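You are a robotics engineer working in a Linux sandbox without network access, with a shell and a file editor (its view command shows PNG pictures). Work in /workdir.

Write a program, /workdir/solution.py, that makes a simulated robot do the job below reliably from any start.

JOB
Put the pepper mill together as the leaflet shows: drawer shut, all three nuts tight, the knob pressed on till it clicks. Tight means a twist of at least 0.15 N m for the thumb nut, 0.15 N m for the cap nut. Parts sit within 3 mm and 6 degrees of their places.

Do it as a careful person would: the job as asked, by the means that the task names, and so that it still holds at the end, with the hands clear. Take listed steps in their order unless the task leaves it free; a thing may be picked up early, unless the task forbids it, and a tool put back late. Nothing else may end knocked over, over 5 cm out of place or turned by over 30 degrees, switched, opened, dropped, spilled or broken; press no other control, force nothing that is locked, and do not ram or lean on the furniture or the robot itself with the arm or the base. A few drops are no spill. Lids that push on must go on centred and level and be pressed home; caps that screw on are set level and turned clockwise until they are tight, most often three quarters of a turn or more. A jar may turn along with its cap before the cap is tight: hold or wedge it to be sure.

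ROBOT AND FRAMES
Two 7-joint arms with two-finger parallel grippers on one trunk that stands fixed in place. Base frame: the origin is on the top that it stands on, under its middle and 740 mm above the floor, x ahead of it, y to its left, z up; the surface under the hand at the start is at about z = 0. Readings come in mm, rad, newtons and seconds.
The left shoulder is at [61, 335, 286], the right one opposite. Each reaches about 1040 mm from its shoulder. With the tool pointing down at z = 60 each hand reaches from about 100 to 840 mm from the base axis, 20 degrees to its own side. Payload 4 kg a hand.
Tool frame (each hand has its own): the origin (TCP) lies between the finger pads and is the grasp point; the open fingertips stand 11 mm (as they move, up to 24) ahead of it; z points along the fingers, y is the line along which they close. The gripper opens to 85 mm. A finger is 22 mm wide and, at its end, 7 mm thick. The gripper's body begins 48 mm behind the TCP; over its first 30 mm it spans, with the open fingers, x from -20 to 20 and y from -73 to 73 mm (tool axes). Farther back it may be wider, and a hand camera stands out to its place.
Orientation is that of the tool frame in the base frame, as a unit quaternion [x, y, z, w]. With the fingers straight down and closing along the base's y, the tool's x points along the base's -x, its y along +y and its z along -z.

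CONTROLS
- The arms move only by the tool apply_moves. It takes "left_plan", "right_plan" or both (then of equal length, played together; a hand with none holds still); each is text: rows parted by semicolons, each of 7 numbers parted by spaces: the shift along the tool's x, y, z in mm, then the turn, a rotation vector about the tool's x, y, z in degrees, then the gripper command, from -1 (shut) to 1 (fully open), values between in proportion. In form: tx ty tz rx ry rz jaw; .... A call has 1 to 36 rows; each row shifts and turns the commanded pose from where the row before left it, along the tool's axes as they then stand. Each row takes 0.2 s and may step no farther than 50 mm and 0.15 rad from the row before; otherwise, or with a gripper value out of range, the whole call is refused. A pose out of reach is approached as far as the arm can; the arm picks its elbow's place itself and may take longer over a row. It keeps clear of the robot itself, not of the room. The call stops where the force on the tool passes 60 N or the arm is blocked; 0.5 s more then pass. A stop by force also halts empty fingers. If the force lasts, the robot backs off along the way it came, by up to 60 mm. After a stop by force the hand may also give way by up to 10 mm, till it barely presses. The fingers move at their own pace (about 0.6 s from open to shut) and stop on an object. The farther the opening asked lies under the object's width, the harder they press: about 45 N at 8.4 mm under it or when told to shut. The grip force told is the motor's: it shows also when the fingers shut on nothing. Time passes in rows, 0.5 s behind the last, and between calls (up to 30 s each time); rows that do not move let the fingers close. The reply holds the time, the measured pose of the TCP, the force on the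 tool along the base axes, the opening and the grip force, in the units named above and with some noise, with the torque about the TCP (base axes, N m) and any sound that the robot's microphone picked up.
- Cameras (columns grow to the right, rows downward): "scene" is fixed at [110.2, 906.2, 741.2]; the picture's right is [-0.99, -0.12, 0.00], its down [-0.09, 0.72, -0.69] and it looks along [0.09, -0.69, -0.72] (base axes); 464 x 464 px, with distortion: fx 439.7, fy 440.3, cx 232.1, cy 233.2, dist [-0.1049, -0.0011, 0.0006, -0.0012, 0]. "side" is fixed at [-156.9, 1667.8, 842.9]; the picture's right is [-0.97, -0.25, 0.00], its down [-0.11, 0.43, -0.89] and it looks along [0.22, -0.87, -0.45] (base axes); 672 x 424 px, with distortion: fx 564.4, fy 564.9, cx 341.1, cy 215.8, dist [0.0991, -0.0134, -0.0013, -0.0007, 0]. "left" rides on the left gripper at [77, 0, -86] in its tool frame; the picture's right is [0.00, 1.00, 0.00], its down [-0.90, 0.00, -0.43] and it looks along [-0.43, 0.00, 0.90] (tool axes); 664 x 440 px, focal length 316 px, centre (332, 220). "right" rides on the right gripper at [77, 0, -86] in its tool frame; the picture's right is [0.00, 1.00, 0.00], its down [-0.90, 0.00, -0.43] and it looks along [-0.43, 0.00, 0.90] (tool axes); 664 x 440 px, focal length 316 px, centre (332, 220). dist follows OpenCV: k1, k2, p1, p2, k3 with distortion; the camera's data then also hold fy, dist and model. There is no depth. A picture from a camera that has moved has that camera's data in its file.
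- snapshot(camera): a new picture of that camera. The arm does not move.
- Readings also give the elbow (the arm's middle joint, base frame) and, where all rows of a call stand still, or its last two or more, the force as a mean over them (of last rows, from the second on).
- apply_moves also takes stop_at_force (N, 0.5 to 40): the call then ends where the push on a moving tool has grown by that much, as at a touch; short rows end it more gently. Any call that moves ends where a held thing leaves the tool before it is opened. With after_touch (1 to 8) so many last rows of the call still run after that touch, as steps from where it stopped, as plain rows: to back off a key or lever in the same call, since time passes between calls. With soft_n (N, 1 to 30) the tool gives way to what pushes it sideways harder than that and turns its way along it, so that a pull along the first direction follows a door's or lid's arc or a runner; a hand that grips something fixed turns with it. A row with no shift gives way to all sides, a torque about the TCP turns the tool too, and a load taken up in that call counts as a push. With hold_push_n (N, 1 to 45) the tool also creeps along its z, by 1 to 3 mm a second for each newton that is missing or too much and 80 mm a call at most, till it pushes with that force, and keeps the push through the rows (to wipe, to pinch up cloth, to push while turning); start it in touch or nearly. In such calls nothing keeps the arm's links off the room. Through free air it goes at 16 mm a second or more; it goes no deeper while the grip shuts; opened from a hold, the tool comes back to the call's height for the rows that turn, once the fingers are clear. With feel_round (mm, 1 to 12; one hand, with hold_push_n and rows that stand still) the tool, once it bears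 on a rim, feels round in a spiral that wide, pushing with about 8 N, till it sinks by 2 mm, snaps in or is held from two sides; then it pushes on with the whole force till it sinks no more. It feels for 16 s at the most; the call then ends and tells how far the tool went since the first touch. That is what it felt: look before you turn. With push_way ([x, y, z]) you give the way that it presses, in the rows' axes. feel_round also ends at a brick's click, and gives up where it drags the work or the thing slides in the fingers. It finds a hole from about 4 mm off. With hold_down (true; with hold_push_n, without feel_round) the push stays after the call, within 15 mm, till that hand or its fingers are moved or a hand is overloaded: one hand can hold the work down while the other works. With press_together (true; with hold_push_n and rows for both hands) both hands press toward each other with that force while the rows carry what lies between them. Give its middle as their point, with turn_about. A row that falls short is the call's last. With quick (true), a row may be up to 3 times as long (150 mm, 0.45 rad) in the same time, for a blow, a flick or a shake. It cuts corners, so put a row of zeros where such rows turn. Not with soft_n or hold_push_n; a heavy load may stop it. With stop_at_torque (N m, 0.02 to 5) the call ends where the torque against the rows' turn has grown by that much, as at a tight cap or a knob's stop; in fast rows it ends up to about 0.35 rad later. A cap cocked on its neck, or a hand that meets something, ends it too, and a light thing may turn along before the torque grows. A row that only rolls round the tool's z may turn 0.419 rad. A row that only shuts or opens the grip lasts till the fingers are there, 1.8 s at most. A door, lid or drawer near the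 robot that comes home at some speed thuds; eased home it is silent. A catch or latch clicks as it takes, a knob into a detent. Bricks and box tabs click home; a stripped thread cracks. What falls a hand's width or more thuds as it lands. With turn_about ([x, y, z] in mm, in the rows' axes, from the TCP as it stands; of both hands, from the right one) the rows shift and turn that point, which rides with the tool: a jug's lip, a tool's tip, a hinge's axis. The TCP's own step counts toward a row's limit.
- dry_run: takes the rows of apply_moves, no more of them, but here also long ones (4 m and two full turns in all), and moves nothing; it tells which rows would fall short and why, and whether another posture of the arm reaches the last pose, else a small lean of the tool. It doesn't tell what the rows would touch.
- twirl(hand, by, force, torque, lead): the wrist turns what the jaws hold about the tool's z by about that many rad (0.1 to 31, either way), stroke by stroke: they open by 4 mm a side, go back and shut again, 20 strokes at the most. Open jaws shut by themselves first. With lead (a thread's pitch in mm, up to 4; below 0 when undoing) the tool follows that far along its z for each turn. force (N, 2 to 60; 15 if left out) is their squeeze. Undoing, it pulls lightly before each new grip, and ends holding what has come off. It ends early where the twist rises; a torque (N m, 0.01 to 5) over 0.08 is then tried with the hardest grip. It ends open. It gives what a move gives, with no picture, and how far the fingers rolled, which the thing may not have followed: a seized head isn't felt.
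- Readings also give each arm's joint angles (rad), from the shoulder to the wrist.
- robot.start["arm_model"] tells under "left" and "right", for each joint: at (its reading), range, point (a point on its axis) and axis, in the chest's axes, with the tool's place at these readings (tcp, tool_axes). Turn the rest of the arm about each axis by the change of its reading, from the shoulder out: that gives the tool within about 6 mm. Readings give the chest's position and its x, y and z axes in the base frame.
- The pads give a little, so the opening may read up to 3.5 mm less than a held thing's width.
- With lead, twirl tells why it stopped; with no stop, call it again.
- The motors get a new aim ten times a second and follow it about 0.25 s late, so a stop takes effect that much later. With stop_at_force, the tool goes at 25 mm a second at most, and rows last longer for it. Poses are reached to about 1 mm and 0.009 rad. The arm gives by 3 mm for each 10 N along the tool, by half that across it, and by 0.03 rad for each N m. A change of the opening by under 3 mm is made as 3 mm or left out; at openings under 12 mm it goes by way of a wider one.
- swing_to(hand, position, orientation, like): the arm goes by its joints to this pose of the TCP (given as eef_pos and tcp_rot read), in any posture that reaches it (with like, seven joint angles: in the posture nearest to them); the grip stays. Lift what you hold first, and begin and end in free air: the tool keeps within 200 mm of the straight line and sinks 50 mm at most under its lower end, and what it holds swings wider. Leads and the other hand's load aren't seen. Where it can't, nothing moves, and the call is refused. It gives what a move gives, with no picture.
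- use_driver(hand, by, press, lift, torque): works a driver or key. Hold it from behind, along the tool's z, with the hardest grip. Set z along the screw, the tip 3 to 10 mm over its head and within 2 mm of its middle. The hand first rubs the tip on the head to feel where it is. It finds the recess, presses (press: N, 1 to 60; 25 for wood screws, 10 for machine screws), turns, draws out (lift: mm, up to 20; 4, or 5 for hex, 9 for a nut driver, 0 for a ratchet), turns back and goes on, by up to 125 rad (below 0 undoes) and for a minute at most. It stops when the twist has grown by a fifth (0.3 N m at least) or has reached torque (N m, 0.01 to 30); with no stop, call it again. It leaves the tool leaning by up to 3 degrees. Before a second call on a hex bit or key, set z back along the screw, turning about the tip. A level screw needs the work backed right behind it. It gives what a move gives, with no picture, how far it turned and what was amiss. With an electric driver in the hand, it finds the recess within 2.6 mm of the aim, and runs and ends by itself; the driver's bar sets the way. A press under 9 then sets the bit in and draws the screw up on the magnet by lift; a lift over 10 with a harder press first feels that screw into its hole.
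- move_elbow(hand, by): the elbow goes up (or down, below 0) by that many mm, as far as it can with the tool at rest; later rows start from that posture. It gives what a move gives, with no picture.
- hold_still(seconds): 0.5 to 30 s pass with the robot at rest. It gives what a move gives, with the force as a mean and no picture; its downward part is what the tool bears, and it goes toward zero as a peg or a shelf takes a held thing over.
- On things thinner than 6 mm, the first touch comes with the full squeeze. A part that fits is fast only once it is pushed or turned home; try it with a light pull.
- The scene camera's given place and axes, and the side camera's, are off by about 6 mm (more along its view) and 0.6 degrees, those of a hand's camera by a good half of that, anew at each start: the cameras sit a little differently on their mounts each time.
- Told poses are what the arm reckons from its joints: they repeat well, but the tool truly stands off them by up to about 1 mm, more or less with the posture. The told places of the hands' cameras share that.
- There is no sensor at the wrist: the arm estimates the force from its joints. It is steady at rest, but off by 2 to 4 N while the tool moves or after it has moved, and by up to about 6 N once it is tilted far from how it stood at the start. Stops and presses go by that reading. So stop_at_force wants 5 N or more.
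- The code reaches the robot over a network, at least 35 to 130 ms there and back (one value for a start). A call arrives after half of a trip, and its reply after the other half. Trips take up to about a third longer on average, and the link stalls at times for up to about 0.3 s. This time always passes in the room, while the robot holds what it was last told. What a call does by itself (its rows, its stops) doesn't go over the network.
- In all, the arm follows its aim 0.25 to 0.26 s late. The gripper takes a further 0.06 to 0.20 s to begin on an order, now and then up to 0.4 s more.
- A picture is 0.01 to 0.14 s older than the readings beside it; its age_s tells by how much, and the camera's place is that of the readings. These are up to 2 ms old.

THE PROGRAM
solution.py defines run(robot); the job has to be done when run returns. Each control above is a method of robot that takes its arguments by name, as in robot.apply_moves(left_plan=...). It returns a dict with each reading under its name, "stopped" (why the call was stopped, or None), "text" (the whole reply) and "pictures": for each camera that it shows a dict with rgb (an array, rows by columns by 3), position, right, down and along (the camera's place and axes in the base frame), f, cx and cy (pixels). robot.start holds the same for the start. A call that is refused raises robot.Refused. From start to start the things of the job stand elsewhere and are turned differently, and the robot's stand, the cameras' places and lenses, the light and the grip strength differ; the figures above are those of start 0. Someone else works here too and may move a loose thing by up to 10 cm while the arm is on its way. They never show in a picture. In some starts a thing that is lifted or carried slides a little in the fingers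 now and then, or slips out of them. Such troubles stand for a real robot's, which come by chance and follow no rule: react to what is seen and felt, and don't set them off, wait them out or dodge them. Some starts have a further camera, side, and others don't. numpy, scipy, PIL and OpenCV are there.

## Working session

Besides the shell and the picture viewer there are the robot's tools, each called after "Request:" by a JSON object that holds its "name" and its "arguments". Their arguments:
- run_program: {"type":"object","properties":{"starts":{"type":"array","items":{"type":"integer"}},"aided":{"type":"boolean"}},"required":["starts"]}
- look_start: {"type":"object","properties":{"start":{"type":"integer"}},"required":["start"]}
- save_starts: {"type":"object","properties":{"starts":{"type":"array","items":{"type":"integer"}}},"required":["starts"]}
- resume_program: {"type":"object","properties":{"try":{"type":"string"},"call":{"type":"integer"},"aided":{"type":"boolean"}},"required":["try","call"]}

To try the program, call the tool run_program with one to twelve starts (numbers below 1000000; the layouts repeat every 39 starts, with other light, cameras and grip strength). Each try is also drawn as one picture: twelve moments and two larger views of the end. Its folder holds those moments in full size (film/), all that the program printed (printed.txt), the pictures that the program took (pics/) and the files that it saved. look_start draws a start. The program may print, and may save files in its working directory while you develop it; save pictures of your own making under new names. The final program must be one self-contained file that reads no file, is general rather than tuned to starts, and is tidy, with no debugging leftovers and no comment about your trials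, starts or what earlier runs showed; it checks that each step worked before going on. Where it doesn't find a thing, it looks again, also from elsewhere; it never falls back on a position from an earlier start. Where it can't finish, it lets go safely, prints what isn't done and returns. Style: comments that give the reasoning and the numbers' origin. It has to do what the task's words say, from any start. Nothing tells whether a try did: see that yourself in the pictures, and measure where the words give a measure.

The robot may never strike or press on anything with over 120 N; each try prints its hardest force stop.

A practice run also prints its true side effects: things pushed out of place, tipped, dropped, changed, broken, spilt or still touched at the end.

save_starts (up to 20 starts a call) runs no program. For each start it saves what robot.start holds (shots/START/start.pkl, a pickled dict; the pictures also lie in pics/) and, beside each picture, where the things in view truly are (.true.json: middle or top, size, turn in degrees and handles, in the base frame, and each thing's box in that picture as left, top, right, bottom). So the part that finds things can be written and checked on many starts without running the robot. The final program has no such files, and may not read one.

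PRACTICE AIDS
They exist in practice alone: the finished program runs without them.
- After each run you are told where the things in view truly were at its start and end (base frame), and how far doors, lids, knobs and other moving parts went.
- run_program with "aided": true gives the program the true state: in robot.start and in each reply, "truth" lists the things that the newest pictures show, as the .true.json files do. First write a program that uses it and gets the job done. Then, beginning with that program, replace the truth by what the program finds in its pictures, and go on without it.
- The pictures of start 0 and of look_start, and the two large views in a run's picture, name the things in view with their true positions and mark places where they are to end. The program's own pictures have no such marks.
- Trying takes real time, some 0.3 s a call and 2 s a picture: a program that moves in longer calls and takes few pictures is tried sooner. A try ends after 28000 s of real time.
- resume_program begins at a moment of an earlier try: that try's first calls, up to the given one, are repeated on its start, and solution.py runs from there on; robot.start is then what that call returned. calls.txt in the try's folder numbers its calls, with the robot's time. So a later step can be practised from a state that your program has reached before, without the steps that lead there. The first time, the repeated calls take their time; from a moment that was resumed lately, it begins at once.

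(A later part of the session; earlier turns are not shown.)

```bash
cd /workdir && cat src/20_view.py src/30_arm.py
```

```text
# ----------------------------------------------------------------------------
# Pictures of the hands' cameras, and fitting shapes to their edges
# ----------------------------------------------------------------------------

# The camera in the tool frame as the robot tells it: right, down, along.
MOUNT = pose((76.9, 0.0, -85.9), np.array([Y, unit((-0.903, 0, -0.43)), unit((-0.43, 0, 0.903))]).T)
FOCAL, CENTRE, FRAME = 316.4, np.array([332.0, 220.0]), np.array([664, 440])


def tip_ahead(opening):
    """How far the fingertips stand ahead of the TCP: 11 mm open, 24 mm shut, on a 57 mm link."""
    return 24.3 - 57.15 + np.sqrt(57.15 ** 2 - (opening / 2 - 5.3) ** 2)


def project(points):
    """Pixels of points that are given in the camera's frame."""
    return CENTRE - 0.5 + FOCAL * points[..., :2] / np.maximum(points[..., 2:], 1.0)


def paint(mask, bodies, M, corner=0.0, zoom=1.0):
    """Fills the outlines of convex bodies, which M brings into the camera's frame; the mask may be a cut-out."""
    for body in bodies:
        points = carry(M, body)
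        pixels = np.clip((project(points[points[:, 2] > 5]) - corner) * zoom, -3000, 3000)
        if len(pixels) > 2:
            cv2.fillConvexPoly(mask, cv2.convexHull((pixels * 8).astype(np.int32)), 1, shift=3)
    return mask


def sample(image, pixels):
    return cv2.remap(image, pixels.astype(np.float32), None, cv2.INTER_LINEAR, borderMode=cv2.BORDER_REPLICATE)


def block(xs, ys, zs):
    return np.array(list(itertools.product(xs, ys, zs)), float)


def gripper_mask(mount, opening):
    """Where a hand's own fingers, links and body lie in its picture, with about a mm to spare."""
    tip, half = tip_ahead(opening), opening / 2
    pad = np.r_[block((-12, 12), (half - 1, half + 9), (tip - 39, tip + 1)),
                block((-9, 9), (half + 17,), (tip - 39, tip - 16))]
    links = np.r_[block((-15, 15), (half + 3, half + 24), (tip - 37,)),
                  block((-21, 21), (half + 1, half + 36), (tip - 48,)),
                  block((-21, 21), (half / 2, 75), (-62,))]
    bodies = [body * (1, side, 1) for body in (pad, links, block((-38, 32), (0, 38), (-62, -66))) for side in (1, -1)]
    return paint(np.zeros(FRAME[::-1], np.uint8), bodies, inv(mount))


class View:
    """One picture with the pose of the tool that took it."""

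    def __init__(self, rgb, hand, tool, opening, mounts):
        # The tool's pose is that of the readings, which the moves go by; the picture's own is a mm off it.
        self.rgb, self.hand, self.tool, self.mounts = rgb, hand, tool, mounts
        self.smooth = cv2.GaussianBlur(rgb.astype(np.float32), (0, 0), 0.6)
        # Edges count against the light around them, to be as strong in shade; 20 keeps the grain of black down.
        self.light = np.exp(cv2.GaussianBlur(np.log(self.smooth + 20), (0, 0), 6))
        self.blind = gripper_mask(mounts[hand], opening)

    @property
    def camera(self):
        return self.tool @ self.mounts[self.hand]

    def pixels(self, points):
        return project(carry(inv(self.camera), points))

    def rays(self, pixels):
        flat = (np.asarray(pixels, float) - CENTRE + 0.5) / FOCAL
        return np.concatenate([flat, np.ones_like(flat[..., :1])], -1) @ self.camera[:3, :3].T

    def on_level(self, pixels, z):
        """Where the pixels' rays meet the level z; rays that rise end far away."""
        eye, rays = self.camera[:3, 3], self.rays(pixels)
        return eye + rays * ((z - eye[2]) / np.minimum(rays[..., 2:], -1e-3))

    def shows(self, pixels):
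        col, row = np.clip(np.round(pixels), 0, FRAME - 1).astype(int).T
        return ((pixels > 3) & (pixels < FRAME - 4)).all(-1) & (self.blind[row, col] == 0).T

    def steps(self, pixels, normals, reach):
        """Colour change per pixel along each normal, at half pixels out to the reach."""
        offsets = np.arange(-reach - 1, reach + 1.1, 0.5)
        line = pixels[:, None] + offsets[:, None] * normals[:, None]
        sideways = normals[:, None, ::-1] * (1, -1)
        values = sum(sample(self.smooth, line + k * sideways) for k in (-1, 0, 1)) / 3
        return offsets[1:-1], norm((values[:, 2:] - values[:, :-2]) / sample(self.light, line[:, 1:-1]))


class Outline:
    """A shape's edges as one view should show them, given the shape's pose and what may hide it."""

    def __init__(self, shape, T, view, others=(), only=None):
        self.view = view
        eye = view.camera[:3, 3]
        points, along = shape.seen_edges(carry(inv(T), eye))
        keep = view.shows(view.pixels(carry(T, points)))
        if only:
            keep &= only(points)
        for other, place in others:
            keep &= ~other.hides(carry(inv(place) @ T, points), carry(inv(place), eye))
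        self.points, self.along = points[keep], along[keep]

    def match(self, T, reach):
        """Pixels from each sample to the picture's edge, their weights, and how a step changes them."""
        M = inv(self.view.camera) @ T
        p = carry(M, self.points)
        pixels = project(p)
        normals = unit(project(p + 0.1 * self.along @ M[:3, :3].T) - pixels)[:, ::-1] * (1, -1)
        offsets, step = self.view.steps(pixels, normals, reach)
        mid, rows = step[:, 1:-1], np.arange(len(p))
        peaks = (mid >= step[:, :-2]) & (mid > step[:, 2:])
        k = (peaks * mid / (mid + 0.15) * np.exp(-(offsets[1:-1] / reach) ** 2)).argmax(1)
        a, b, c = step[rows, k], step[rows, k + 1], step[rows, k + 2]
        miss = offsets[k + 1] + np.clip(0.25 * (a - c) / np.minimum(a - 2 * b + c, -1e-6), -0.25, 0.25)
        # The table's grain makes steps of about 0.025; real edges are over 0.08.
        weight = peaks[rows, k] * np.clip((b - 0.025) / 0.06, 0, 1)
        pull = np.c_[normals, -(normals * p[:, :2]).sum(1) / p[:, 2]] * FOCAL / p[:, 2:]
        own = pull @ M[:3, :3]
        return miss, weight, np.c_[own, np.cross(self.points, own)], -np.c_[pull, np.cross(p, pull)]


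def robust_step(miss, weight, slope, stiff, gone, reach):
    """Least squares that heeds far edges less and less, held by springs to where the fit began."""
    step = np.zeros(len(stiff))
    for scale in (reach, reach / 2, reach / 4):
        w = weight / (1 + ((miss - slope @ step) / scale) ** 2)
        step = np.linalg.solve(slope.T * w @ slope + np.diag(stiff), slope.T @ (w * miss) - stiff * gone)
    return step


def fit(shape, T, views, freedom, reaches=(8, 5, 3, 2), others=(), only=None, axes=np.eye(3)):
    """Moves a shape till its edges lie on the pictures'.

    freedom: how far it is expected to be off along and about the axes (mm, degrees).
    Returns the pose and the share of its edges that were found within a pixel.
    """
    stiff = 1 / np.square(np.r_[freedom[:3], np.radians(freedom[3:])] + 1e-5)
    gone, share = np.zeros(6), 0.0
    for reach in reaches:
        outlines = [o for o in (Outline(shape, T, v, others, only) for v in views) if len(o.points) > 5]
        if not outlines:
            return T, 0.0
        for _ in range(2):
            miss, weight, slope, _ = (np.concatenate(c) for c in zip(*(o.match(T, reach) for o in outlines)))
            share = float(np.mean(weight * (np.abs(miss) < 1.0)))
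            to_own = np.kron(np.eye(2), T[:3, :3].T @ axes)
            step = robust_step(miss, weight, slope @ to_own, stiff, gone, reach)
            T, gone = T @ nudge(to_own @ step), gone + step
    return T, share


def fit_mount(shape, T, views, reaches=(10, 6, 4, 3, 2, 2)):
    """Fits a shape's pose and the camera's seat on the hand together, from views all round it."""
    hand, mounts = views[0].hand, views[0].mounts
    # The shape stands flat on the table; the camera is off by some 4 mm and 0.4 degrees.
    stiff = 1 / np.square([50, 50, 0.05, 0.001, 0.001, 1, 4, 4, 4, 0.007, 0.007, 0.007])
    first = T
    for reach in reaches:
        outlines = [o for o in (Outline(shape, T, v) for v in views) if len(o.points) > 5]
        for _ in range(2):
            found = [o.match(T, reach) for o in outlines]
            miss, weight, by_pose, by_mount = (np.concatenate(c) for c in zip(*found))
            gone = np.r_[step_of(inv(first) @ T), step_of(inv(MOUNT) @ mounts[hand])]
            step = robust_step(miss, weight, np.c_[by_pose, by_mount], stiff, gone, reach)
            T, mounts[hand] = T @ nudge(step[:6]), mounts[hand] @ nudge(step[6:])
    return T, [float(np.mean(w * (np.abs(m) < 1.0))) for m, w, _, _ in found]


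# ----------------------------------------------------------------------------
# The arms' kinematics, and the room that they must keep clear of
# ----------------------------------------------------------------------------

def gripper_balls(opening):
    """Rows of x, y, z, radius in the tool frame that cover fingers, links, body and camera."""
    tip, half = tip_ahead(opening), opening / 2
    finger = np.array([(x, half + y, tip, 0) for x in (-11, 0, 11) for y in (0, 7.5)]
                      + [(x, half + 6, tip - z, 6.5) for x in (-5, 5) for z in (12, 24)]
                      + [(0, half + 9, tip - 38, 15), (0, half + 12, tip - 56, 21), (0, 42 + 0.27 * half, -64, 22)])
    body = [(0, 0, -88, 39), (0, 0, -125, 42), (0, 0, -165, 47), (45, 20, -160, 32), (45, -20, -160, 32),
            (83, 0, -97, 28)]
    return np.r_[finger, finger * (1, -1, 1, 1), body]


class Arm:
    """Forward and inverse kinematics, for many poses at once."""

    def __init__(self, model, chest):
        self.axes, self.points = unit(model["axis"]), np.array(model["point"]) + chest
        self.tool = pose(np.array(model["tcp"]) + chest,
                         Rotation.from_matrix(np.transpose(model["tool_axes"])).as_matrix())
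        # From here on the model is that of all joints at zero, the arm pointing straight up.
        self.points, self.axes, self.tool = (c[0] for c in self.chain(-np.array([model["at"]])))
        self.signs = np.sign(self.axes.sum(1))
        self.shoulder = np.r_[self.points[0, :2], self.points[1, 2]]
        self.upper, self.fore = self.points[3, 2] - self.points[1, 2], self.points[5, 2] - self.points[3, 2]
        self.hand = self.tool[2, 3] - self.points[5, 2]
        # Room to spare at each joint's ends, for the small corrections that follow a planned pose.
        self.limits = np.array(model["range"]) + np.outer([0.2, 0.2, 0.2, 0.03, 0.2, 0.04, 0.1], [1, -1])
        self.limits[3, 0] = 0.3

    def chain(self, Q):
        """Each joint's point and axis, and the tool's pose, for rows of joint angles."""
        R, t = np.tile(np.eye(3), (len(Q), 1, 1)), np.zeros((len(Q), 3))
        points, axes = [], []
        for axis, point, q in zip(self.axes, self.points, Q.T[..., None, None]):
            points.append(R @ point + t)
            axes.append(R @ axis)
            K = np.cross(np.eye(3), axis)
            R = R @ (np.eye(3) + np.sin(q) * K + (1 - np.cos(q)) * (K @ K))
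            t = points[-1] - R @ point
        moved = np.tile(np.eye(4), (len(Q), 1, 1))
        moved[:, :3, :3], moved[:, :3, 3] = R, t
        return np.stack(points, 1), np.stack(axes, 1), moved @ self.tool

    def solve(self, tools, spare=0.0):
        """Joint angles with the elbow straight up (joint 3 at zero), and which of them are usable."""
        tools = np.reshape(tools, (-1, 4, 4))
        place, R = tools[:, :3, 3], tools[:, :3, :3]
        wrist = place - self.hand * R[:, :, 2] - self.shoulder
        a, b = self.upper, self.fore
        d = np.clip(norm(wrist), a - b + 10, a + b - 1)
        Q = np.zeros((len(tools), 7))
        Q[:, 0] = np.arctan2(wrist[:, 1], wrist[:, 0])
        Q[:, 1] = np.arctan2(norm(wrist[:, :2]), wrist[:, 2]) - np.arccos((a * a + d * d - b * b) / (2 * a * d))
        Q[:, 3] = np.arccos((d * d - a * a - b * b) / (2 * a * b))
        forearm = Rotation.from_euler("ZY", np.c_[Q[:, 0], Q[:, 1] + Q[:, 3]])
        rest = forearm.inv().as_matrix() @ R @ self.tool[:3, :3].T
        # The wrist bends forward, unless the forearm would have to roll more than 2.5 rad for that.
        Q[:, 4] = np.arctan2(rest[:, 1, 2], rest[:, 0, 2])
        Q[:, 4] -= np.pi * np.trunc(Q[:, 4] / 2.5)
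        Q[:, 5] = np.arctan2(rest[:, 0, 2] * np.cos(Q[:, 4]) + rest[:, 1, 2] * np.sin(Q[:, 4]), rest[:, 2, 2])
        rest = Rotation.from_euler("ZY", Q[:, 4:6]).inv().as_matrix() @ rest
        Q[:, 6] = np.arctan2(rest[:, 1, 0], rest[:, 0, 0])
        Q *= self.signs
        for _ in range(3):  # Newton steps take up the links' small sideways offsets
            points, axes, now = self.chain(Q)
            twist = Rotation.from_matrix(R @ now[:, :3, :3].transpose(0, 2, 1)).as_rotvec()
            error = np.c_[place - now[:, :3, 3], 300 * twist]
            J = np.concatenate([np.cross(axes, now[:, None, :3, 3] - points), 300 * axes], 2)
            J[:, 2] = 0
            step = J @ np.linalg.solve(J.transpose(0, 2, 1) @ J + 20 * np.eye(6), error[..., None])
            Q += np.clip(step[..., 0], -0.2, 0.2)
        return Q, (norm(error) < 2) & ((Q - spare > self.limits[:, 0]) & (Q + spare < self.limits[:, 1])).all(1)

    def balls(self, Q, carried):
        """Centres and radii of balls that cover the arm's links, then those that ride on its tool."""
        points, _, tools = self.chain(Q)
        links = [(1, 3, np.linspace(0.15, 1, 7), [50] * 6 + [62]), (3, 5, np.linspace(0.2, 1, 5), [45] * 4 + [55]),
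                 (5, 6, np.array([0.35, 0.65]), [42] * 2)]
        centres = [points[:, None, i] + t[:, None] * (points[:, None, j] - points[:, None, i]) for i, j, t, _ in links]
        centres.append(carried[:, :3] @ tools[:, :3, :3].transpose(0, 2, 1) + tools[:, None, :3, 3])
        return np.concatenate(centres, 1), np.concatenate([link[3] for link in links] + [carried[:, 3]])


LINK_BALLS, UPPER_BALLS = 14, 9  # how many of Arm.balls cover the links, and those next to its own column


def from_box(points, low, high):
    over = np.maximum(low - points, points - high)
    return norm(np.maximum(over, 0)) + np.minimum(over.max(-1), 0)


def from_rod(points, a, b, radius):
    a, run = np.array(a, float), np.subtract(b, a)
    return norm(points - a - np.clip((points - a) @ run / (run @ run), 0, 1)[..., None] * run) - radius


def from_balls(points, centres, radii):
    """Distance from an arm's balls, in one posture or in several."""
    apart = cdist(points.reshape(-1, 3), centres.reshape(-1, 3)) - np.tile(radii, len(centres))
    return apart.min(1).reshape(points.shape[:-1])


def from_mast(points):
    """Distance from the robot's mast: its foot, the plate on that, the leaning pole and the head."""
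    return np.min([np.maximum(norm(points[..., :2]) - 53, points[..., 2] - 85),
                   from_box(points, np.array([-120, -38, 70]), np.array([82, 38, 116])),
                   from_rod(points, (-3, 0, 110), (-175, 0, 680), 28),
                   from_rod(points, (-175, 0, 700), (-150, 0, 860), 85)], 0)


# The leaflet leans on a stand. Its frame: the middle of its lower edge, x toward the wall behind it.
LEAFLET_HALF, LEAFLET_TOP, LEAFLET_DEEP = 210.0, np.array([152.0, 264.0]), 193.0


def from_leaflet(points, leaflet):
    """Distance from the leaflet with its stand, and from the wall that it stands before."""
    x, y, z = np.moveaxis(carry(inv(leaflet), points), -1, 0)
    run = unit(LEAFLET_TOP)
    wedge = np.max([run[0] * z - run[1] * x, np.abs(y) - LEAFLET_HALF, z - LEAFLET_TOP[1], -x], 0)
    return np.minimum(wedge, LEAFLET_DEEP + 25 - x)


def from_part(points, part):
    p = carry(inv(part.pose), points)
    shape = part.shape
    if part.name == "case":
        p[..., 0] = np.abs(p[..., 0])
        return np.min([from_box(p, shape.low, np.array([62, 62, 10])),
                       from_box(p, np.array([-59, -59, 0]), np.array([59, 59, 70])),
                       from_rod(p, (POST_X, 0, 70), (POST_X, 0, POST_TOP - 3), 3)], 0)
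    if part.name == "shaft":
        return np.minimum(from_rod(p, (0, 0, 10), (0, 0, 86), 5), norm(p - (0, 0, 8)) - 15)
    if part.symmetry == 0:
        return from_box(np.stack([norm(p[..., :2]), p[..., 2]], -1), shape.low[1:], shape.high[1:])
    return from_box(p, shape.low, shape.high)
```

```bash
cd /workdir && cat src/40_hand.py src/50_spot.py
```

```text
# ----------------------------------------------------------------------------
# Moving the hands
# ----------------------------------------------------------------------------

class Trouble(Exception):
    """A step did not work as planned; it may be tried again."""


class Room:
    """What is known of the table: the parts, the leaflet and both hands."""

    def __init__(self, robot):
        self.robot, self.readings = robot, robot.start
        self.parts, self.leaflet, self.berth = mill_parts(), None, None
        self.proven = np.zeros((0, 2))  # points where something has stood, so that there is table
        self.chance, self.misses = np.random.default_rng(0), 0
        self.case = self.parts["case"]
        self.mounts = {name: MOUNT.copy() for name in HANDS}
        self.tables = {}  # the table's colour in each hand's camera
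        self.hands = [Hand(self, name) for name in HANDS]

    def other(self, hand):
        return self.hands[hand is self.hands[0]]

    def resting(self, but=()):
        """The parts whose places are known and that are in no hand."""
        held = [hand.load for hand in self.hands]
        return [p for p in self.parts.values() if p.found and p not in held and p not in but]

    def fitted(self):
        return [p for p in self.parts.values() if p.seat is not None]

    def set_case(self, T):
        """The case's pose is new; what is fitted has moved with it."""
        self.case.pose = T
        for part in self.fitted():
            part.pose = T @ part.seat

    def set_seat(self, part, seat):
        part.seat, part.pose = seat, self.case.pose @ seat

    @contextmanager
    def supposing(self, poses):
        """For planning: the parts stand at these poses for a while (None: they are gone)."""
        real = {part: (part.pose, part.found) for part in poses}
        try:
            for part, T in poses.items():
                part.pose, part.found = T, T is not None
            yield
        finally:
            for part in poses:
                part.pose, part.found = real[part]

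    def whim(self, count):
        """Chance costs that grow with each miss, so that a step isn't tried the same way again."""
        return 2.0 * self.misses * self.chance.random(count)

    def from_fixed(self, points):
        gap = from_mast(points)
        return gap if self.leaflet is None else np.minimum(gap, from_leaflet(points, self.leaflet))

    def from_furniture(self, points):
        return np.min([self.from_fixed(points)] + [hand.from_column(points) for hand in self.hands], 0)

    def clearance(self, hand, Q, carried, but=(), under_way=False):
        """Least free mm round an arm and what rides on its tool, for each row of joint angles.

        Parts are known to a mm or two, the room and the robot's own shape only to about 10. At work the
        fingers may come close to the table, and the other arm is sent away; under way both count in full.
        """
        centres, radii = hand.arm.balls(Q, carried)
        other, heights = self.other(hand), centres[..., 2]
        gap = np.minimum(self.from_fixed(centres), other.from_column(centres)) - 10
        gap[:, UPPER_BALLS:] = np.minimum(gap[:, UPPER_BALLS:], hand.from_column(centres[:, UPPER_BALLS:]) - 10)
        gap[:, :LINK_BALLS] -= 10  # the elbow strays a little from the planned posture
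        if under_way:
            gap = np.min([gap, heights, from_balls(centres, *other.arm.balls(other.joints[None], other.carried()))], 0)
        gap[heights - radii < 0.5] = -99
        low = heights - radii < 200
        for part in self.resting(but):
            gap[low] = np.minimum(gap[low], from_part(centres[low], part) - 1)
        return (gap - radii).min(1)


def load_balls(part, held):
    """Points all over a part's outside, in the frame of the tool that holds it."""
    return np.c_[carry(held, part.shape.sparse), np.zeros(len(part.shape.sparse))]


class Hand:
    """One arm with its gripper and camera."""

    def __init__(self, room, name):
        self.room, self.name, start = room, name, room.robot.start
        self.arm = Arm(start["arm_model"][name], np.array(start["chest position"]))
        # Rows go on from the commanded pose. The joints stick within 0.7 mm of it, so
        # correcting from the measured pose would only add that error a second time.
        self.aim = self.tool
        self.asked = 85.0      # the opening that the fingers are told
        self.load = None       # the part in the fingers
        self.held = None       # its pose in the tool frame
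        self.gripped = 0.0     # the opening with which it was taken
        self.way_out = None    # the place in free air from which it went in among things
        self.stays = False     # parked, or holding the work: the other hand needn't send it away

    def reading(self, what):
        return np.array(self.room.readings[f"{self.name}_{what}"], float)

    @property
    def tool(self):
        return pose(self.reading("eef_pos"), Rotation.from_quat(self.reading("tcp_rot")).as_matrix())

    @property
    def joints(self):
        return self.reading("joint angles")

    @property
    def opening(self):
        return float(self.reading("width"))

    def from_column(self, points):
        return from_rod(points, self.arm.shoulder * (1, 1, 0), self.arm.shoulder, 50)

    def carried(self):
        balls = gripper_balls(max(self.opening, self.asked))
        return balls if self.load is None else np.r_[balls, load_balls(self.load, self.held)]

    def call(self, control, **arguments):
        try:
            self.room.readings = getattr(self.room.robot, control)(**arguments)
        except self.room.robot.Refused as refusal:
            raise Trouble(f"{control} was refused: {refusal}") from None
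        return self.room.readings

    def check_load(self):
        if self.load is not None and self.opening < 0.6 * self.gripped:
            part, self.load = self.load, None
            part.pose, part.found = self.tool @ self.held, False
            raise Trouble(f"the {part.name} has slipped out of the {self.name} hand")

    def rows(self, steps, **options):
        """Plays steps (mm and rad in the tool's axes); the reply of the last call made."""
        jaw = np.clip(self.asked / 42.5 - 1, -1, 1)
        text = [" ".join(f"{v:.4f}" for v in (*s[:3], *np.degrees(s[3:]), jaw)) for s in steps]
        for first in range(0, len(text), 36):
            reply = self.call("apply_moves", **{f"{self.name}_plan": "; ".join(text[first:first + 36])}, **options)
            if reply["stopped"]:
                break
        return reply

    def line(self, goal, pace=25.0, **options):
        """Straight to a pose at pace mm a row; whether it got there without a stop."""
        start, whole = self.aim, step_of(inv(self.aim) @ goal)
        count = int(max(norm(whole[:3]) / pace, norm(whole[3:]) / 0.1)) + 1
        steps = [np.r_[Rotation.from_rotvec(-whole[3:] * i / count).apply(whole[:3]), whole[3:]] / count
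                 for i in range(count)]
        stopped = self.rows(steps, **options)["stopped"]
        self.aim = goal
        if stopped:  # the commanded pose stays on the line, as far along as the tool got
            way = whole * (1, 1, 1, 1e4, 1e4, 1e4)
            self.aim = start @ nudge(whole * (step_of(inv(start) @ self.tool) @ way) / (whole @ way + 1e-9))
        self.check_load()
        return not stopped

    def press(self, force, rows):
        """Pushes along the fingers with that force, for so many rows."""
        reply = self.rows([np.zeros(6)] * rows, hold_push_n=force)
        self.aim = self.aim @ shift(z=(inv(self.aim) @ self.tool)[2, 3])
        return reply

    def fingers(self, opening):
        opening = min(opening, 85.0)
        if opening != self.asked:
            self.asked = opening
            self.rows([np.zeros(6)])

    def look(self, place=None):
        if place is not None and not np.allclose(place, self.aim, atol=0.01):
            self.line(place, 15)
        self.line(self.aim)  # a row at rest, as the picture is up to 0.14 s older than the readings
        picture = self.room.robot.snapshot(camera=self.name)["pictures"][self.name]
        return View(picture["rgb"], self.name, self.tool, self.opening, self.room.mounts)

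    def effort(self, Q, start=None):
        """Seconds to get to each posture: a swing takes 2.9 s for each rad of the joint that goes farthest."""
        return 2.9 * np.abs(Q - (self.joints if start is None else start)).max(-1)

    def stations(self, start, goal, more):
        """Postures to go by: over both ends, drawn in toward the shoulder, and so many more at random."""
        ends = self.arm.chain(np.array([start, goal]))[2]
        above = [shift(z=z - T[2, 3]) @ T for T in ends for z in (160, 220, 300, 400) if z > T[2, 3] + 5]
        outs = [heading(T[:3, 3] - self.arm.hand * T[:3, 2] - self.arm.shoulder) for T in ends]
        drawn_in = [self.outward(out, radius, z) for out in outs for radius, z in ((270, 240), (250, 420), (420, 400))]
        Q, usable = self.arm.solve(above + drawn_in)
        Q[len(above):, 6] = np.repeat(np.linspace(start[6], goal[6], 4)[1:3], 3)
        Q = np.r_[[start, goal], Q[usable]]
        chance = self.room.chance
        spread = chance.random((more, 1)) * (0.6, 0.5, 0, 0.5, 0.4, 0.4, 1.0)
        others = Q[chance.integers(np.resize([2, len(Q)], more))] + chance.normal(size=(more, 7)) * spread
        return np.r_[Q, np.clip(others, *self.arm.limits.T)]

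    def route(self, goal, more=0):
        """Postures that lead to the goal's, the joints moving evenly between them, clear of everything."""
        nodes, carried = self.stations(self.joints, goal, more), self.carried()
        gaps = self.room.clearance(self, nodes, carried, under_way=True)
        spare = min(15.0, *(gaps[:2] - 1))  # 15 mm, or nearly as much as the ends themselves have
        queue, done = [(0.0, 0.0, [0])], set()
        while queue:
            _, spent, path = heapq.heappop(queue)
            here = path[-1]
            if here in done:
                continue
            if len(path) > 1:
                a, b = nodes[path[-2]], nodes[here]
                count = int(max(np.abs(b - a)[:6].max() / 0.025, abs(b[6] - a[6]) / 0.12)) + 2
                wanted = min([max(spare, 5) if more else 15] + [gaps[k] - 1 for k in (0, 1) if k in path[-2:]])
                if self.room.clearance(self, np.linspace(a, b, count), carried, under_way=True).min() < wanted:
                    continue
            if here == 1:
                return nodes[path]
            done.add(here)
            for k, node in enumerate(nodes):
                if k not in done and gaps[k] > spare:
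                    cost = spent + 0.8 + self.effort(node, nodes[here])
                    heapq.heappush(queue, (cost + self.effort(goal, node), cost, path + [k]))
        if more:
            raise Trouble(f"no clear way for the {self.name} hand")
        return self.route(goal, 120)

    def back_out(self):
        if self.way_out is not None and norm(self.way_out - self.aim[:3, 3]) > 4:
            self.line(pose(self.way_out, self.aim[:3, :3]))
        self.way_out = None

    def travel(self, goal):
        """Through free air to a pose of the tool. Swings keep the planned posture; rows would not."""
        self.back_out()
        Q, usable = self.arm.solve(goal)
        if not usable[0]:
            raise Trouble(f"a pose is out of the {self.name} hand's reach")
        path, self.stays = self.route(Q[0]), False
        for a, b in zip(path, path[1:]):
            # Over 1.3 rad an arc would leave the 200 mm within which swing_to keeps to even joint moves.
            for q in np.linspace(a, b, int(max(np.abs(b - a)[:6].max() / 1.3, abs(b[6] - a[6]) / 2.8)) + 2)[1:]:
                T = self.arm.chain(q[None])[2][0]
                stopped = self.call("swing_to", hand=self.name, position=T[:3, 3].tolist(), like=q.tolist(),
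                                    orientation=Rotation.from_matrix(T[:3, :3]).as_quat().tolist())["stopped"]
                self.aim = self.tool if stopped else T
                self.check_load()
                if stopped:
                    raise Trouble(f"the {self.name} hand was stopped on its way: {stopped}")

    def rate(self, tools, carried, but=()):
        """Postures for poses of the tool, and their clearance: far below zero where out of reach."""
        Q, usable = self.arm.solve(tools, spare=0.04)
        gaps = np.full(len(Q), -999.0)
        if usable.any():
            gaps[usable] = self.room.clearance(self, Q[usable], carried, but)
        return Q, gaps

    def outward(self, bearing, radius, z, tilt=0.0):
        """A pose of the tool on a bearing from its shoulder, with the camera outermost."""
        return tool_down(carry(standing(*self.arm.shoulder[:2], bearing), (radius, 0, z)), bearing, tilt)

    def park(self):
        """High up and as far round to its own side as the wall allows, out of the other hand's way."""
        if self.stays:
            return
        bearings = np.sign(self.arm.shoulder[1]) * np.arange(-45, 46, 15)
        Q, _ = self.arm.solve([self.outward(bearing, 240, 420) for bearing in bearings])
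        Q[:, 6] = np.clip(0, self.joints[6] - 1, self.joints[6] + 1)
        clear = self.room.clearance(self, Q, self.carried()) > 20
        self.travel(self.arm.chain(Q[np.flatnonzero(clear)[-1:] if clear.any() else [0]])[2][0])
        self.stays = True

    def go(self, goal):
        """Travels, with the other hand out of the way; what follows is undone by going back to the goal."""
        self.room.other(self).park()
        self.travel(goal)
        self.way_out = goal[:3, 3]


# ----------------------------------------------------------------------------
# Telling the things in a picture
# ----------------------------------------------------------------------------

def tones(view):
    """For each pixel the logs of red over green, of green over blue, and of green."""
    red, green, blue = np.moveaxis(np.log(cv2.GaussianBlur(view.smooth, (0, 0), 0.7) + 6), -1, 0)
    return np.stack([red - green, green - blue, green], -1)


def table_tone(view):
    """Of the large bright stretches in a view from high up, table, wall and paper, the table is the warmest."""
    seen = tones(view)[view.blind == 0]
    seen = seen[seen[:, 2] > np.percentile(seen[:, 2], 85) - 0.7]
    warmth = seen[:, 0] + seen[:, 1]
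    levels = np.arange(-0.3, 0.9, 0.01)
    counts = ndimage.gaussian_filter1d(np.histogram(warmth, levels)[0].astype(float), 2)
    peaks = (counts == ndimage.maximum_filter1d(counts, 21)) & (counts > 0.15 * counts.max())
    return np.median(seen[np.abs(warmth - levels[:-1][peaks][-1]) < 0.07], 0)


def colours(view, table):
    """Which pixels may be of each colour. Taken against the table's, they hold under any light and cast."""
    own = tones(view)
    red, yellow, bright = np.moveaxis(own - table, -1, 0)
    # Darkness counts against the middle value of the 80 mm around, which follows the arms' wide shadows.
    width = int(np.clip(40 * FOCAL / view.camera[2, 3], 15, 100)) * 2 + 1
    dark = np.log(cv2.medianBlur(np.ascontiguousarray(view.rgb[..., 1]), width) + 6.0) - own[..., 2]
    # Grey lies at red -0.12 and yellow -0.22. Steel mirrors the table: it is a little darker, or it shines grey.
    plain, grey = (red < 0.055) & (red > -0.2) & (yellow < 0.12), -red - yellow
    wood, brass = (red > 0.075) & (red - yellow < 0.38) & (yellow < 2.3 * red), (yellow > 0.2) & (yellow > 2.3 * red)
    return {"table": (np.abs(red) < 0.075) & (np.abs(yellow) < 0.12), "paper": (grey > 0.16) & (bright > -0.5),
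            "wood": wood, "brass": brass, "warm": wood | brass, "print": dark > 0.25,
            "red": (red > 0.22) & (red - yellow > 0.38), "blue": (red < -0.15) & (yellow < -0.3),
            "black": plain & (dark > 0.2) & (dark + 1.5 * grey > 0.65),
            "steel": plain & (dark + 1.5 * grey < 1.2) & ((dark > 0.15) | (grey > 0.12))}


def find_leaflet(room, views):
    """Where a sheet of its size has print on it, a white margin, and the table before and beside its foot."""
    def sheet(ys, ups):  # mm across it, and up its slope
        return np.array([(up * run[0], y, up * run[1]) for y in ys for up in ups])

    run, half, length = unit(LEAFLET_TOP), LEAFLET_HALF, norm(LEAFLET_TOP)
    across, low = np.linspace(15 - half, half - 15, 8), (20, 50, 80, 110)
    within = np.r_[sheet(across, [12]), sheet((12 - half, half - 12), low)]
    beside = np.r_[block([-14], across, [0]), sheet((-14 - half, half + 14), low)]
    printed = sheet(np.linspace(30 - half, half - 30, 4), (30, length / 2, length - 30))
    places = block(np.arange(100, 800, 14), np.arange(-560, 561, 14), [0])
    yaws = np.arange(-72, 73, 4)
    scores = np.zeros((len(yaws), len(places)))
    for view in views:
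        found = {name: mask.astype(np.float32) for name, mask in colours(view, room.tables[view.hand]).items()}
        paper, table = (cv2.blur(found[name], (9, 9)) for name in ("paper", "table"))
        ink = np.minimum(cv2.blur(found["print"], (41, 41)) * 12, 1) * (cv2.blur(found["paper"], (41, 41)) > 0.3)
        for points, image in ((within, paper - 0.5), (beside, table - 0.5), (printed, 1.5 * ink - 0.75)):
            image = np.pad((image * (view.blind == 0))[1:-1, 1:-1], 1)  # what doesn't show counts neither way
            for score, yaw in zip(scores, yaws):
                pixels = view.pixels(places[:, None] + carry(turn(Z, yaw), points))
                col, row = np.clip(pixels, 0, FRAME - 1).astype(int).T
                score += image[row, col].sum(0)
    k, place = np.unravel_index(scores.argmax(), scores.shape)
    board = Piece([(0, -1), (0.01, -1), (0.01, 1), (0, 1)], length / 2, half,
                  turn(Y, -heading(run)) @ shift(length / 2))
    T, share = fit(Shape([board], 8), standing(*places[place, :2], yaws[k]), views, (15, 15, 0, 0, 0, 4), (14, 10, 8))
    LOGS.append((scores.max(), share, scores, places, yaws))
    return T if scores.max() > 14 else None
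LOGS=[]


def bodies_on(room, part, T):
    """The shapes that are fitted on a part, and their poses if it stands in that pose."""
    return [(p.shape, T @ p.seat) for p in room.fitted() if part is room.case]


def on_table(part, T):
    """The pose raised or lowered till the part's lowest point is on the table."""
    return shift(z=-carry(T, part.shape.hull)[:, 2].min()) @ T


def likest(part, T, like):
    """Of the poses that look the same as T, that nearest to another. The case's back looks much like its front."""
    off, period = yaw_of(inv(T) @ like), 180 if part.name == "case" else part.symmetry
    return T @ turn(Z, off - wrap(off, period) if period else off)


class Scan:
    """A picture sorted by colour, in which the robot, the leaflet and the parts already told are blanked out."""
    SIZE, RADIUS, SLIDE = 64, 22, 14  # pixels of a stencil, of the part in it, and by which it is slid about

    def __init__(self, room, view):
        self.room, self.view = room, copy.copy(view)
        self.colours = colours(view, room.tables[view.hand])
        eye = view.camera[:3, 3]
        ends = view.on_level(np.moveaxis(np.mgrid[4:FRAME[1]:8, 4:FRAME[0]:8][::-1], 0, -1), 0)
        way = ends[:, :, None] + (eye - ends)[:, :, None] * np.linspace(0.01, 0.9, 20)[:, None]
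        other = next(hand for hand in room.hands if hand.name != view.hand)
        gaps = np.minimum(room.from_furniture(way),
                          from_balls(way, *other.arm.balls(other.joints[None], other.carried())))
        hidden = (gaps.min(-1) < 1) | (norm(ends - eye) > 800)
        self.view.blind = view.blind | cv2.resize(hidden.astype(np.uint8), tuple(FRAME))
        for hand in room.hands:
            if hand.load:
                self.cover(hand.load, hand.tool @ hand.held)

    def cover(self, part, T):
        mask = np.zeros_like(self.view.blind)
        for shape, place in [(part.shape, T), *bodies_on(self.room, part, T)]:
            paint(mask, shape.slabs, inv(self.view.camera) @ place)
        self.view.blind |= cv2.dilate(mask, np.ones((5, 5), np.uint8))

    def stencil(self, part, T):
        """A part's silhouette and a band round it, and a function that cuts the same piece from a picture."""
        M = inv(self.view.camera) @ T
        middle = project(carry(M, part.shape.bulk))
        zoom = self.RADIUS / np.abs(project(carry(M, part.shape.hull)) - middle).max()
        corner = middle - self.SIZE / 2 / zoom

        def cut(image, rim=0):
            warp = np.c_[np.eye(2) * zoom, rim - corner * zoom]
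            return cv2.warpAffine(image, warp, (self.SIZE + 2 * rim,) * 2)

        inside = paint(np.zeros((self.SIZE, self.SIZE), np.uint8), part.shape.slabs, M, corner, zoom)
        band = cv2.dilate(inside, cv2.getStructuringElement(cv2.MORPH_ELLIPSE, (11, 11))) - inside
        inside = cv2.erode(inside, np.ones((2, 2), np.uint8))
        return inside / np.float32(max(inside.sum(), 1)), band / np.float32(max(band.sum(), 1)), cut, zoom

    def blobs(self, part):
        """Pixels at which there is a patch of a part's colour and about its size, with table near by."""
        def blurred(name, mm):
            small = cv2.resize((self.colours[name] & (self.view.blind == 0)).astype(np.float32), None, fx=0.25,
                               fy=0.25, interpolation=cv2.INTER_AREA)
            return cv2.GaussianBlur(small, (0, 0), mm * FOCAL / self.view.camera[2, 3] / 4)

        size = 0.42 * norm(part.shape.high - part.shape.low)[()] / 2 if part.symmetry else 0.6 * part.shape.high[0]
        patch = blurred(part.colour, size) - 0.7 * blurred(part.colour, 2 * size)
        peaks = (patch == ndimage.maximum_filter(patch, 5)) & (patch > 0.07) & (blurred("table", 2 * size) > 0.12)
        return (np.argwhere(peaks)[np.argsort(-patch[peaks])][:, ::-1] * 4 + 1.5)[:3 if part.symmetry else 8]

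    def guesses(self, part, rest):
        """The few poses in which a part's silhouette, slid and turned about those patches, covers its colour best."""
        view, bulk, found = self.view, part.shape.bulk, []
        image = ((self.colours[part.colour] - 0.5) * (view.blind == 0)).astype(np.float32)
        lying = on_table(part, turn(rest.axis, rest.tipped) @ pose(-bulk))
        level = carry(lying, bulk)[2]
        period = (180 if part is self.room.case else part.symmetry) if rest.tipped % 180 == 0 else 360
        for pixel, yaw in itertools.product(self.blobs(part), range(0, period or 1, 10 if part.shape.radius > 40 else 20)):
            inside, band, cut, zoom = self.stencil(part, standing(*view.on_level(pixel, level)[:2], yaw) @ lying)
            match = cv2.matchTemplate(cut(image, self.SLIDE), inside - band, cv2.TM_CCORR)
            _, score, _, at = cv2.minMaxLoc(match)
            place = view.on_level(pixel + (np.array(at) - self.SLIDE) / zoom, level)
            found.append((score, yaw, place))
        kept = []
        for score, yaw, place in sorted(found, key=lambda f: -f[0]):
            if score > max(0.25, kept[0][0] - 0.2 if kept else 0) and all(
                    abs(wrap(yaw - y, period or 360)) > 35 or norm(place - p) > part.shape.radius / 2 for _, y, p in kept):
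                kept.append((score, yaw, place))
        return [standing(*place[:2], yaw) @ lying for _, yaw, place in kept[:5]]

    def judge(self, part, T):
        """Fits a guess to the edges. Its score is 0 unless edges, colour and the table round it all bear it out."""
        view = self.view
        turns = part.symmetry or 20 < lean(T) < 175
        reach = np.clip(0.12 * part.shape.radius * FOCAL / norm(view.camera[:3, 3] - T[:3, 3]), 3, 14)
        T, edges = fit(part.shape, T, [view], (6, 6, 0, 0, 0, 6 * bool(turns)), np.geomspace(reach, 2, 4).round(),
                       bodies_on(self.room, part, T))
        inside, band, cut, _ = self.stencil(part, T)
        shown = cut(1 - view.blind)
        own, table = (cut(self.colours[name].astype(np.uint8)) * shown for name in (part.colour, "table"))
        seen, around = (inside * shown).sum(), (band * shown).sum()
        if min(seen, around + 0.15) < 0.6:
            return 0.0, T
        colour = (inside * own).sum() / seen - (band * own).sum() / around
        bare = (band * table).sum() / around
        LOGS.append((part.name, T, edges, colour, bare, seen, around))
        return (edges + colour) * (edges > 0.45 and colour > 0.35 and edges + colour > 1.1 and bare > 0.5), T

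    def find(self, part, rests):
        """The pose in which a part shows, or None."""
        guesses = [T for rest in rests for T in self.guesses(part, rest)]
        score, T = max([(0.0, None)] + [self.judge(part, T) for T in guesses], key=lambda judged: judged[0])
        return T


def spot(room, view, parts):
    raise NotImplementedError
```

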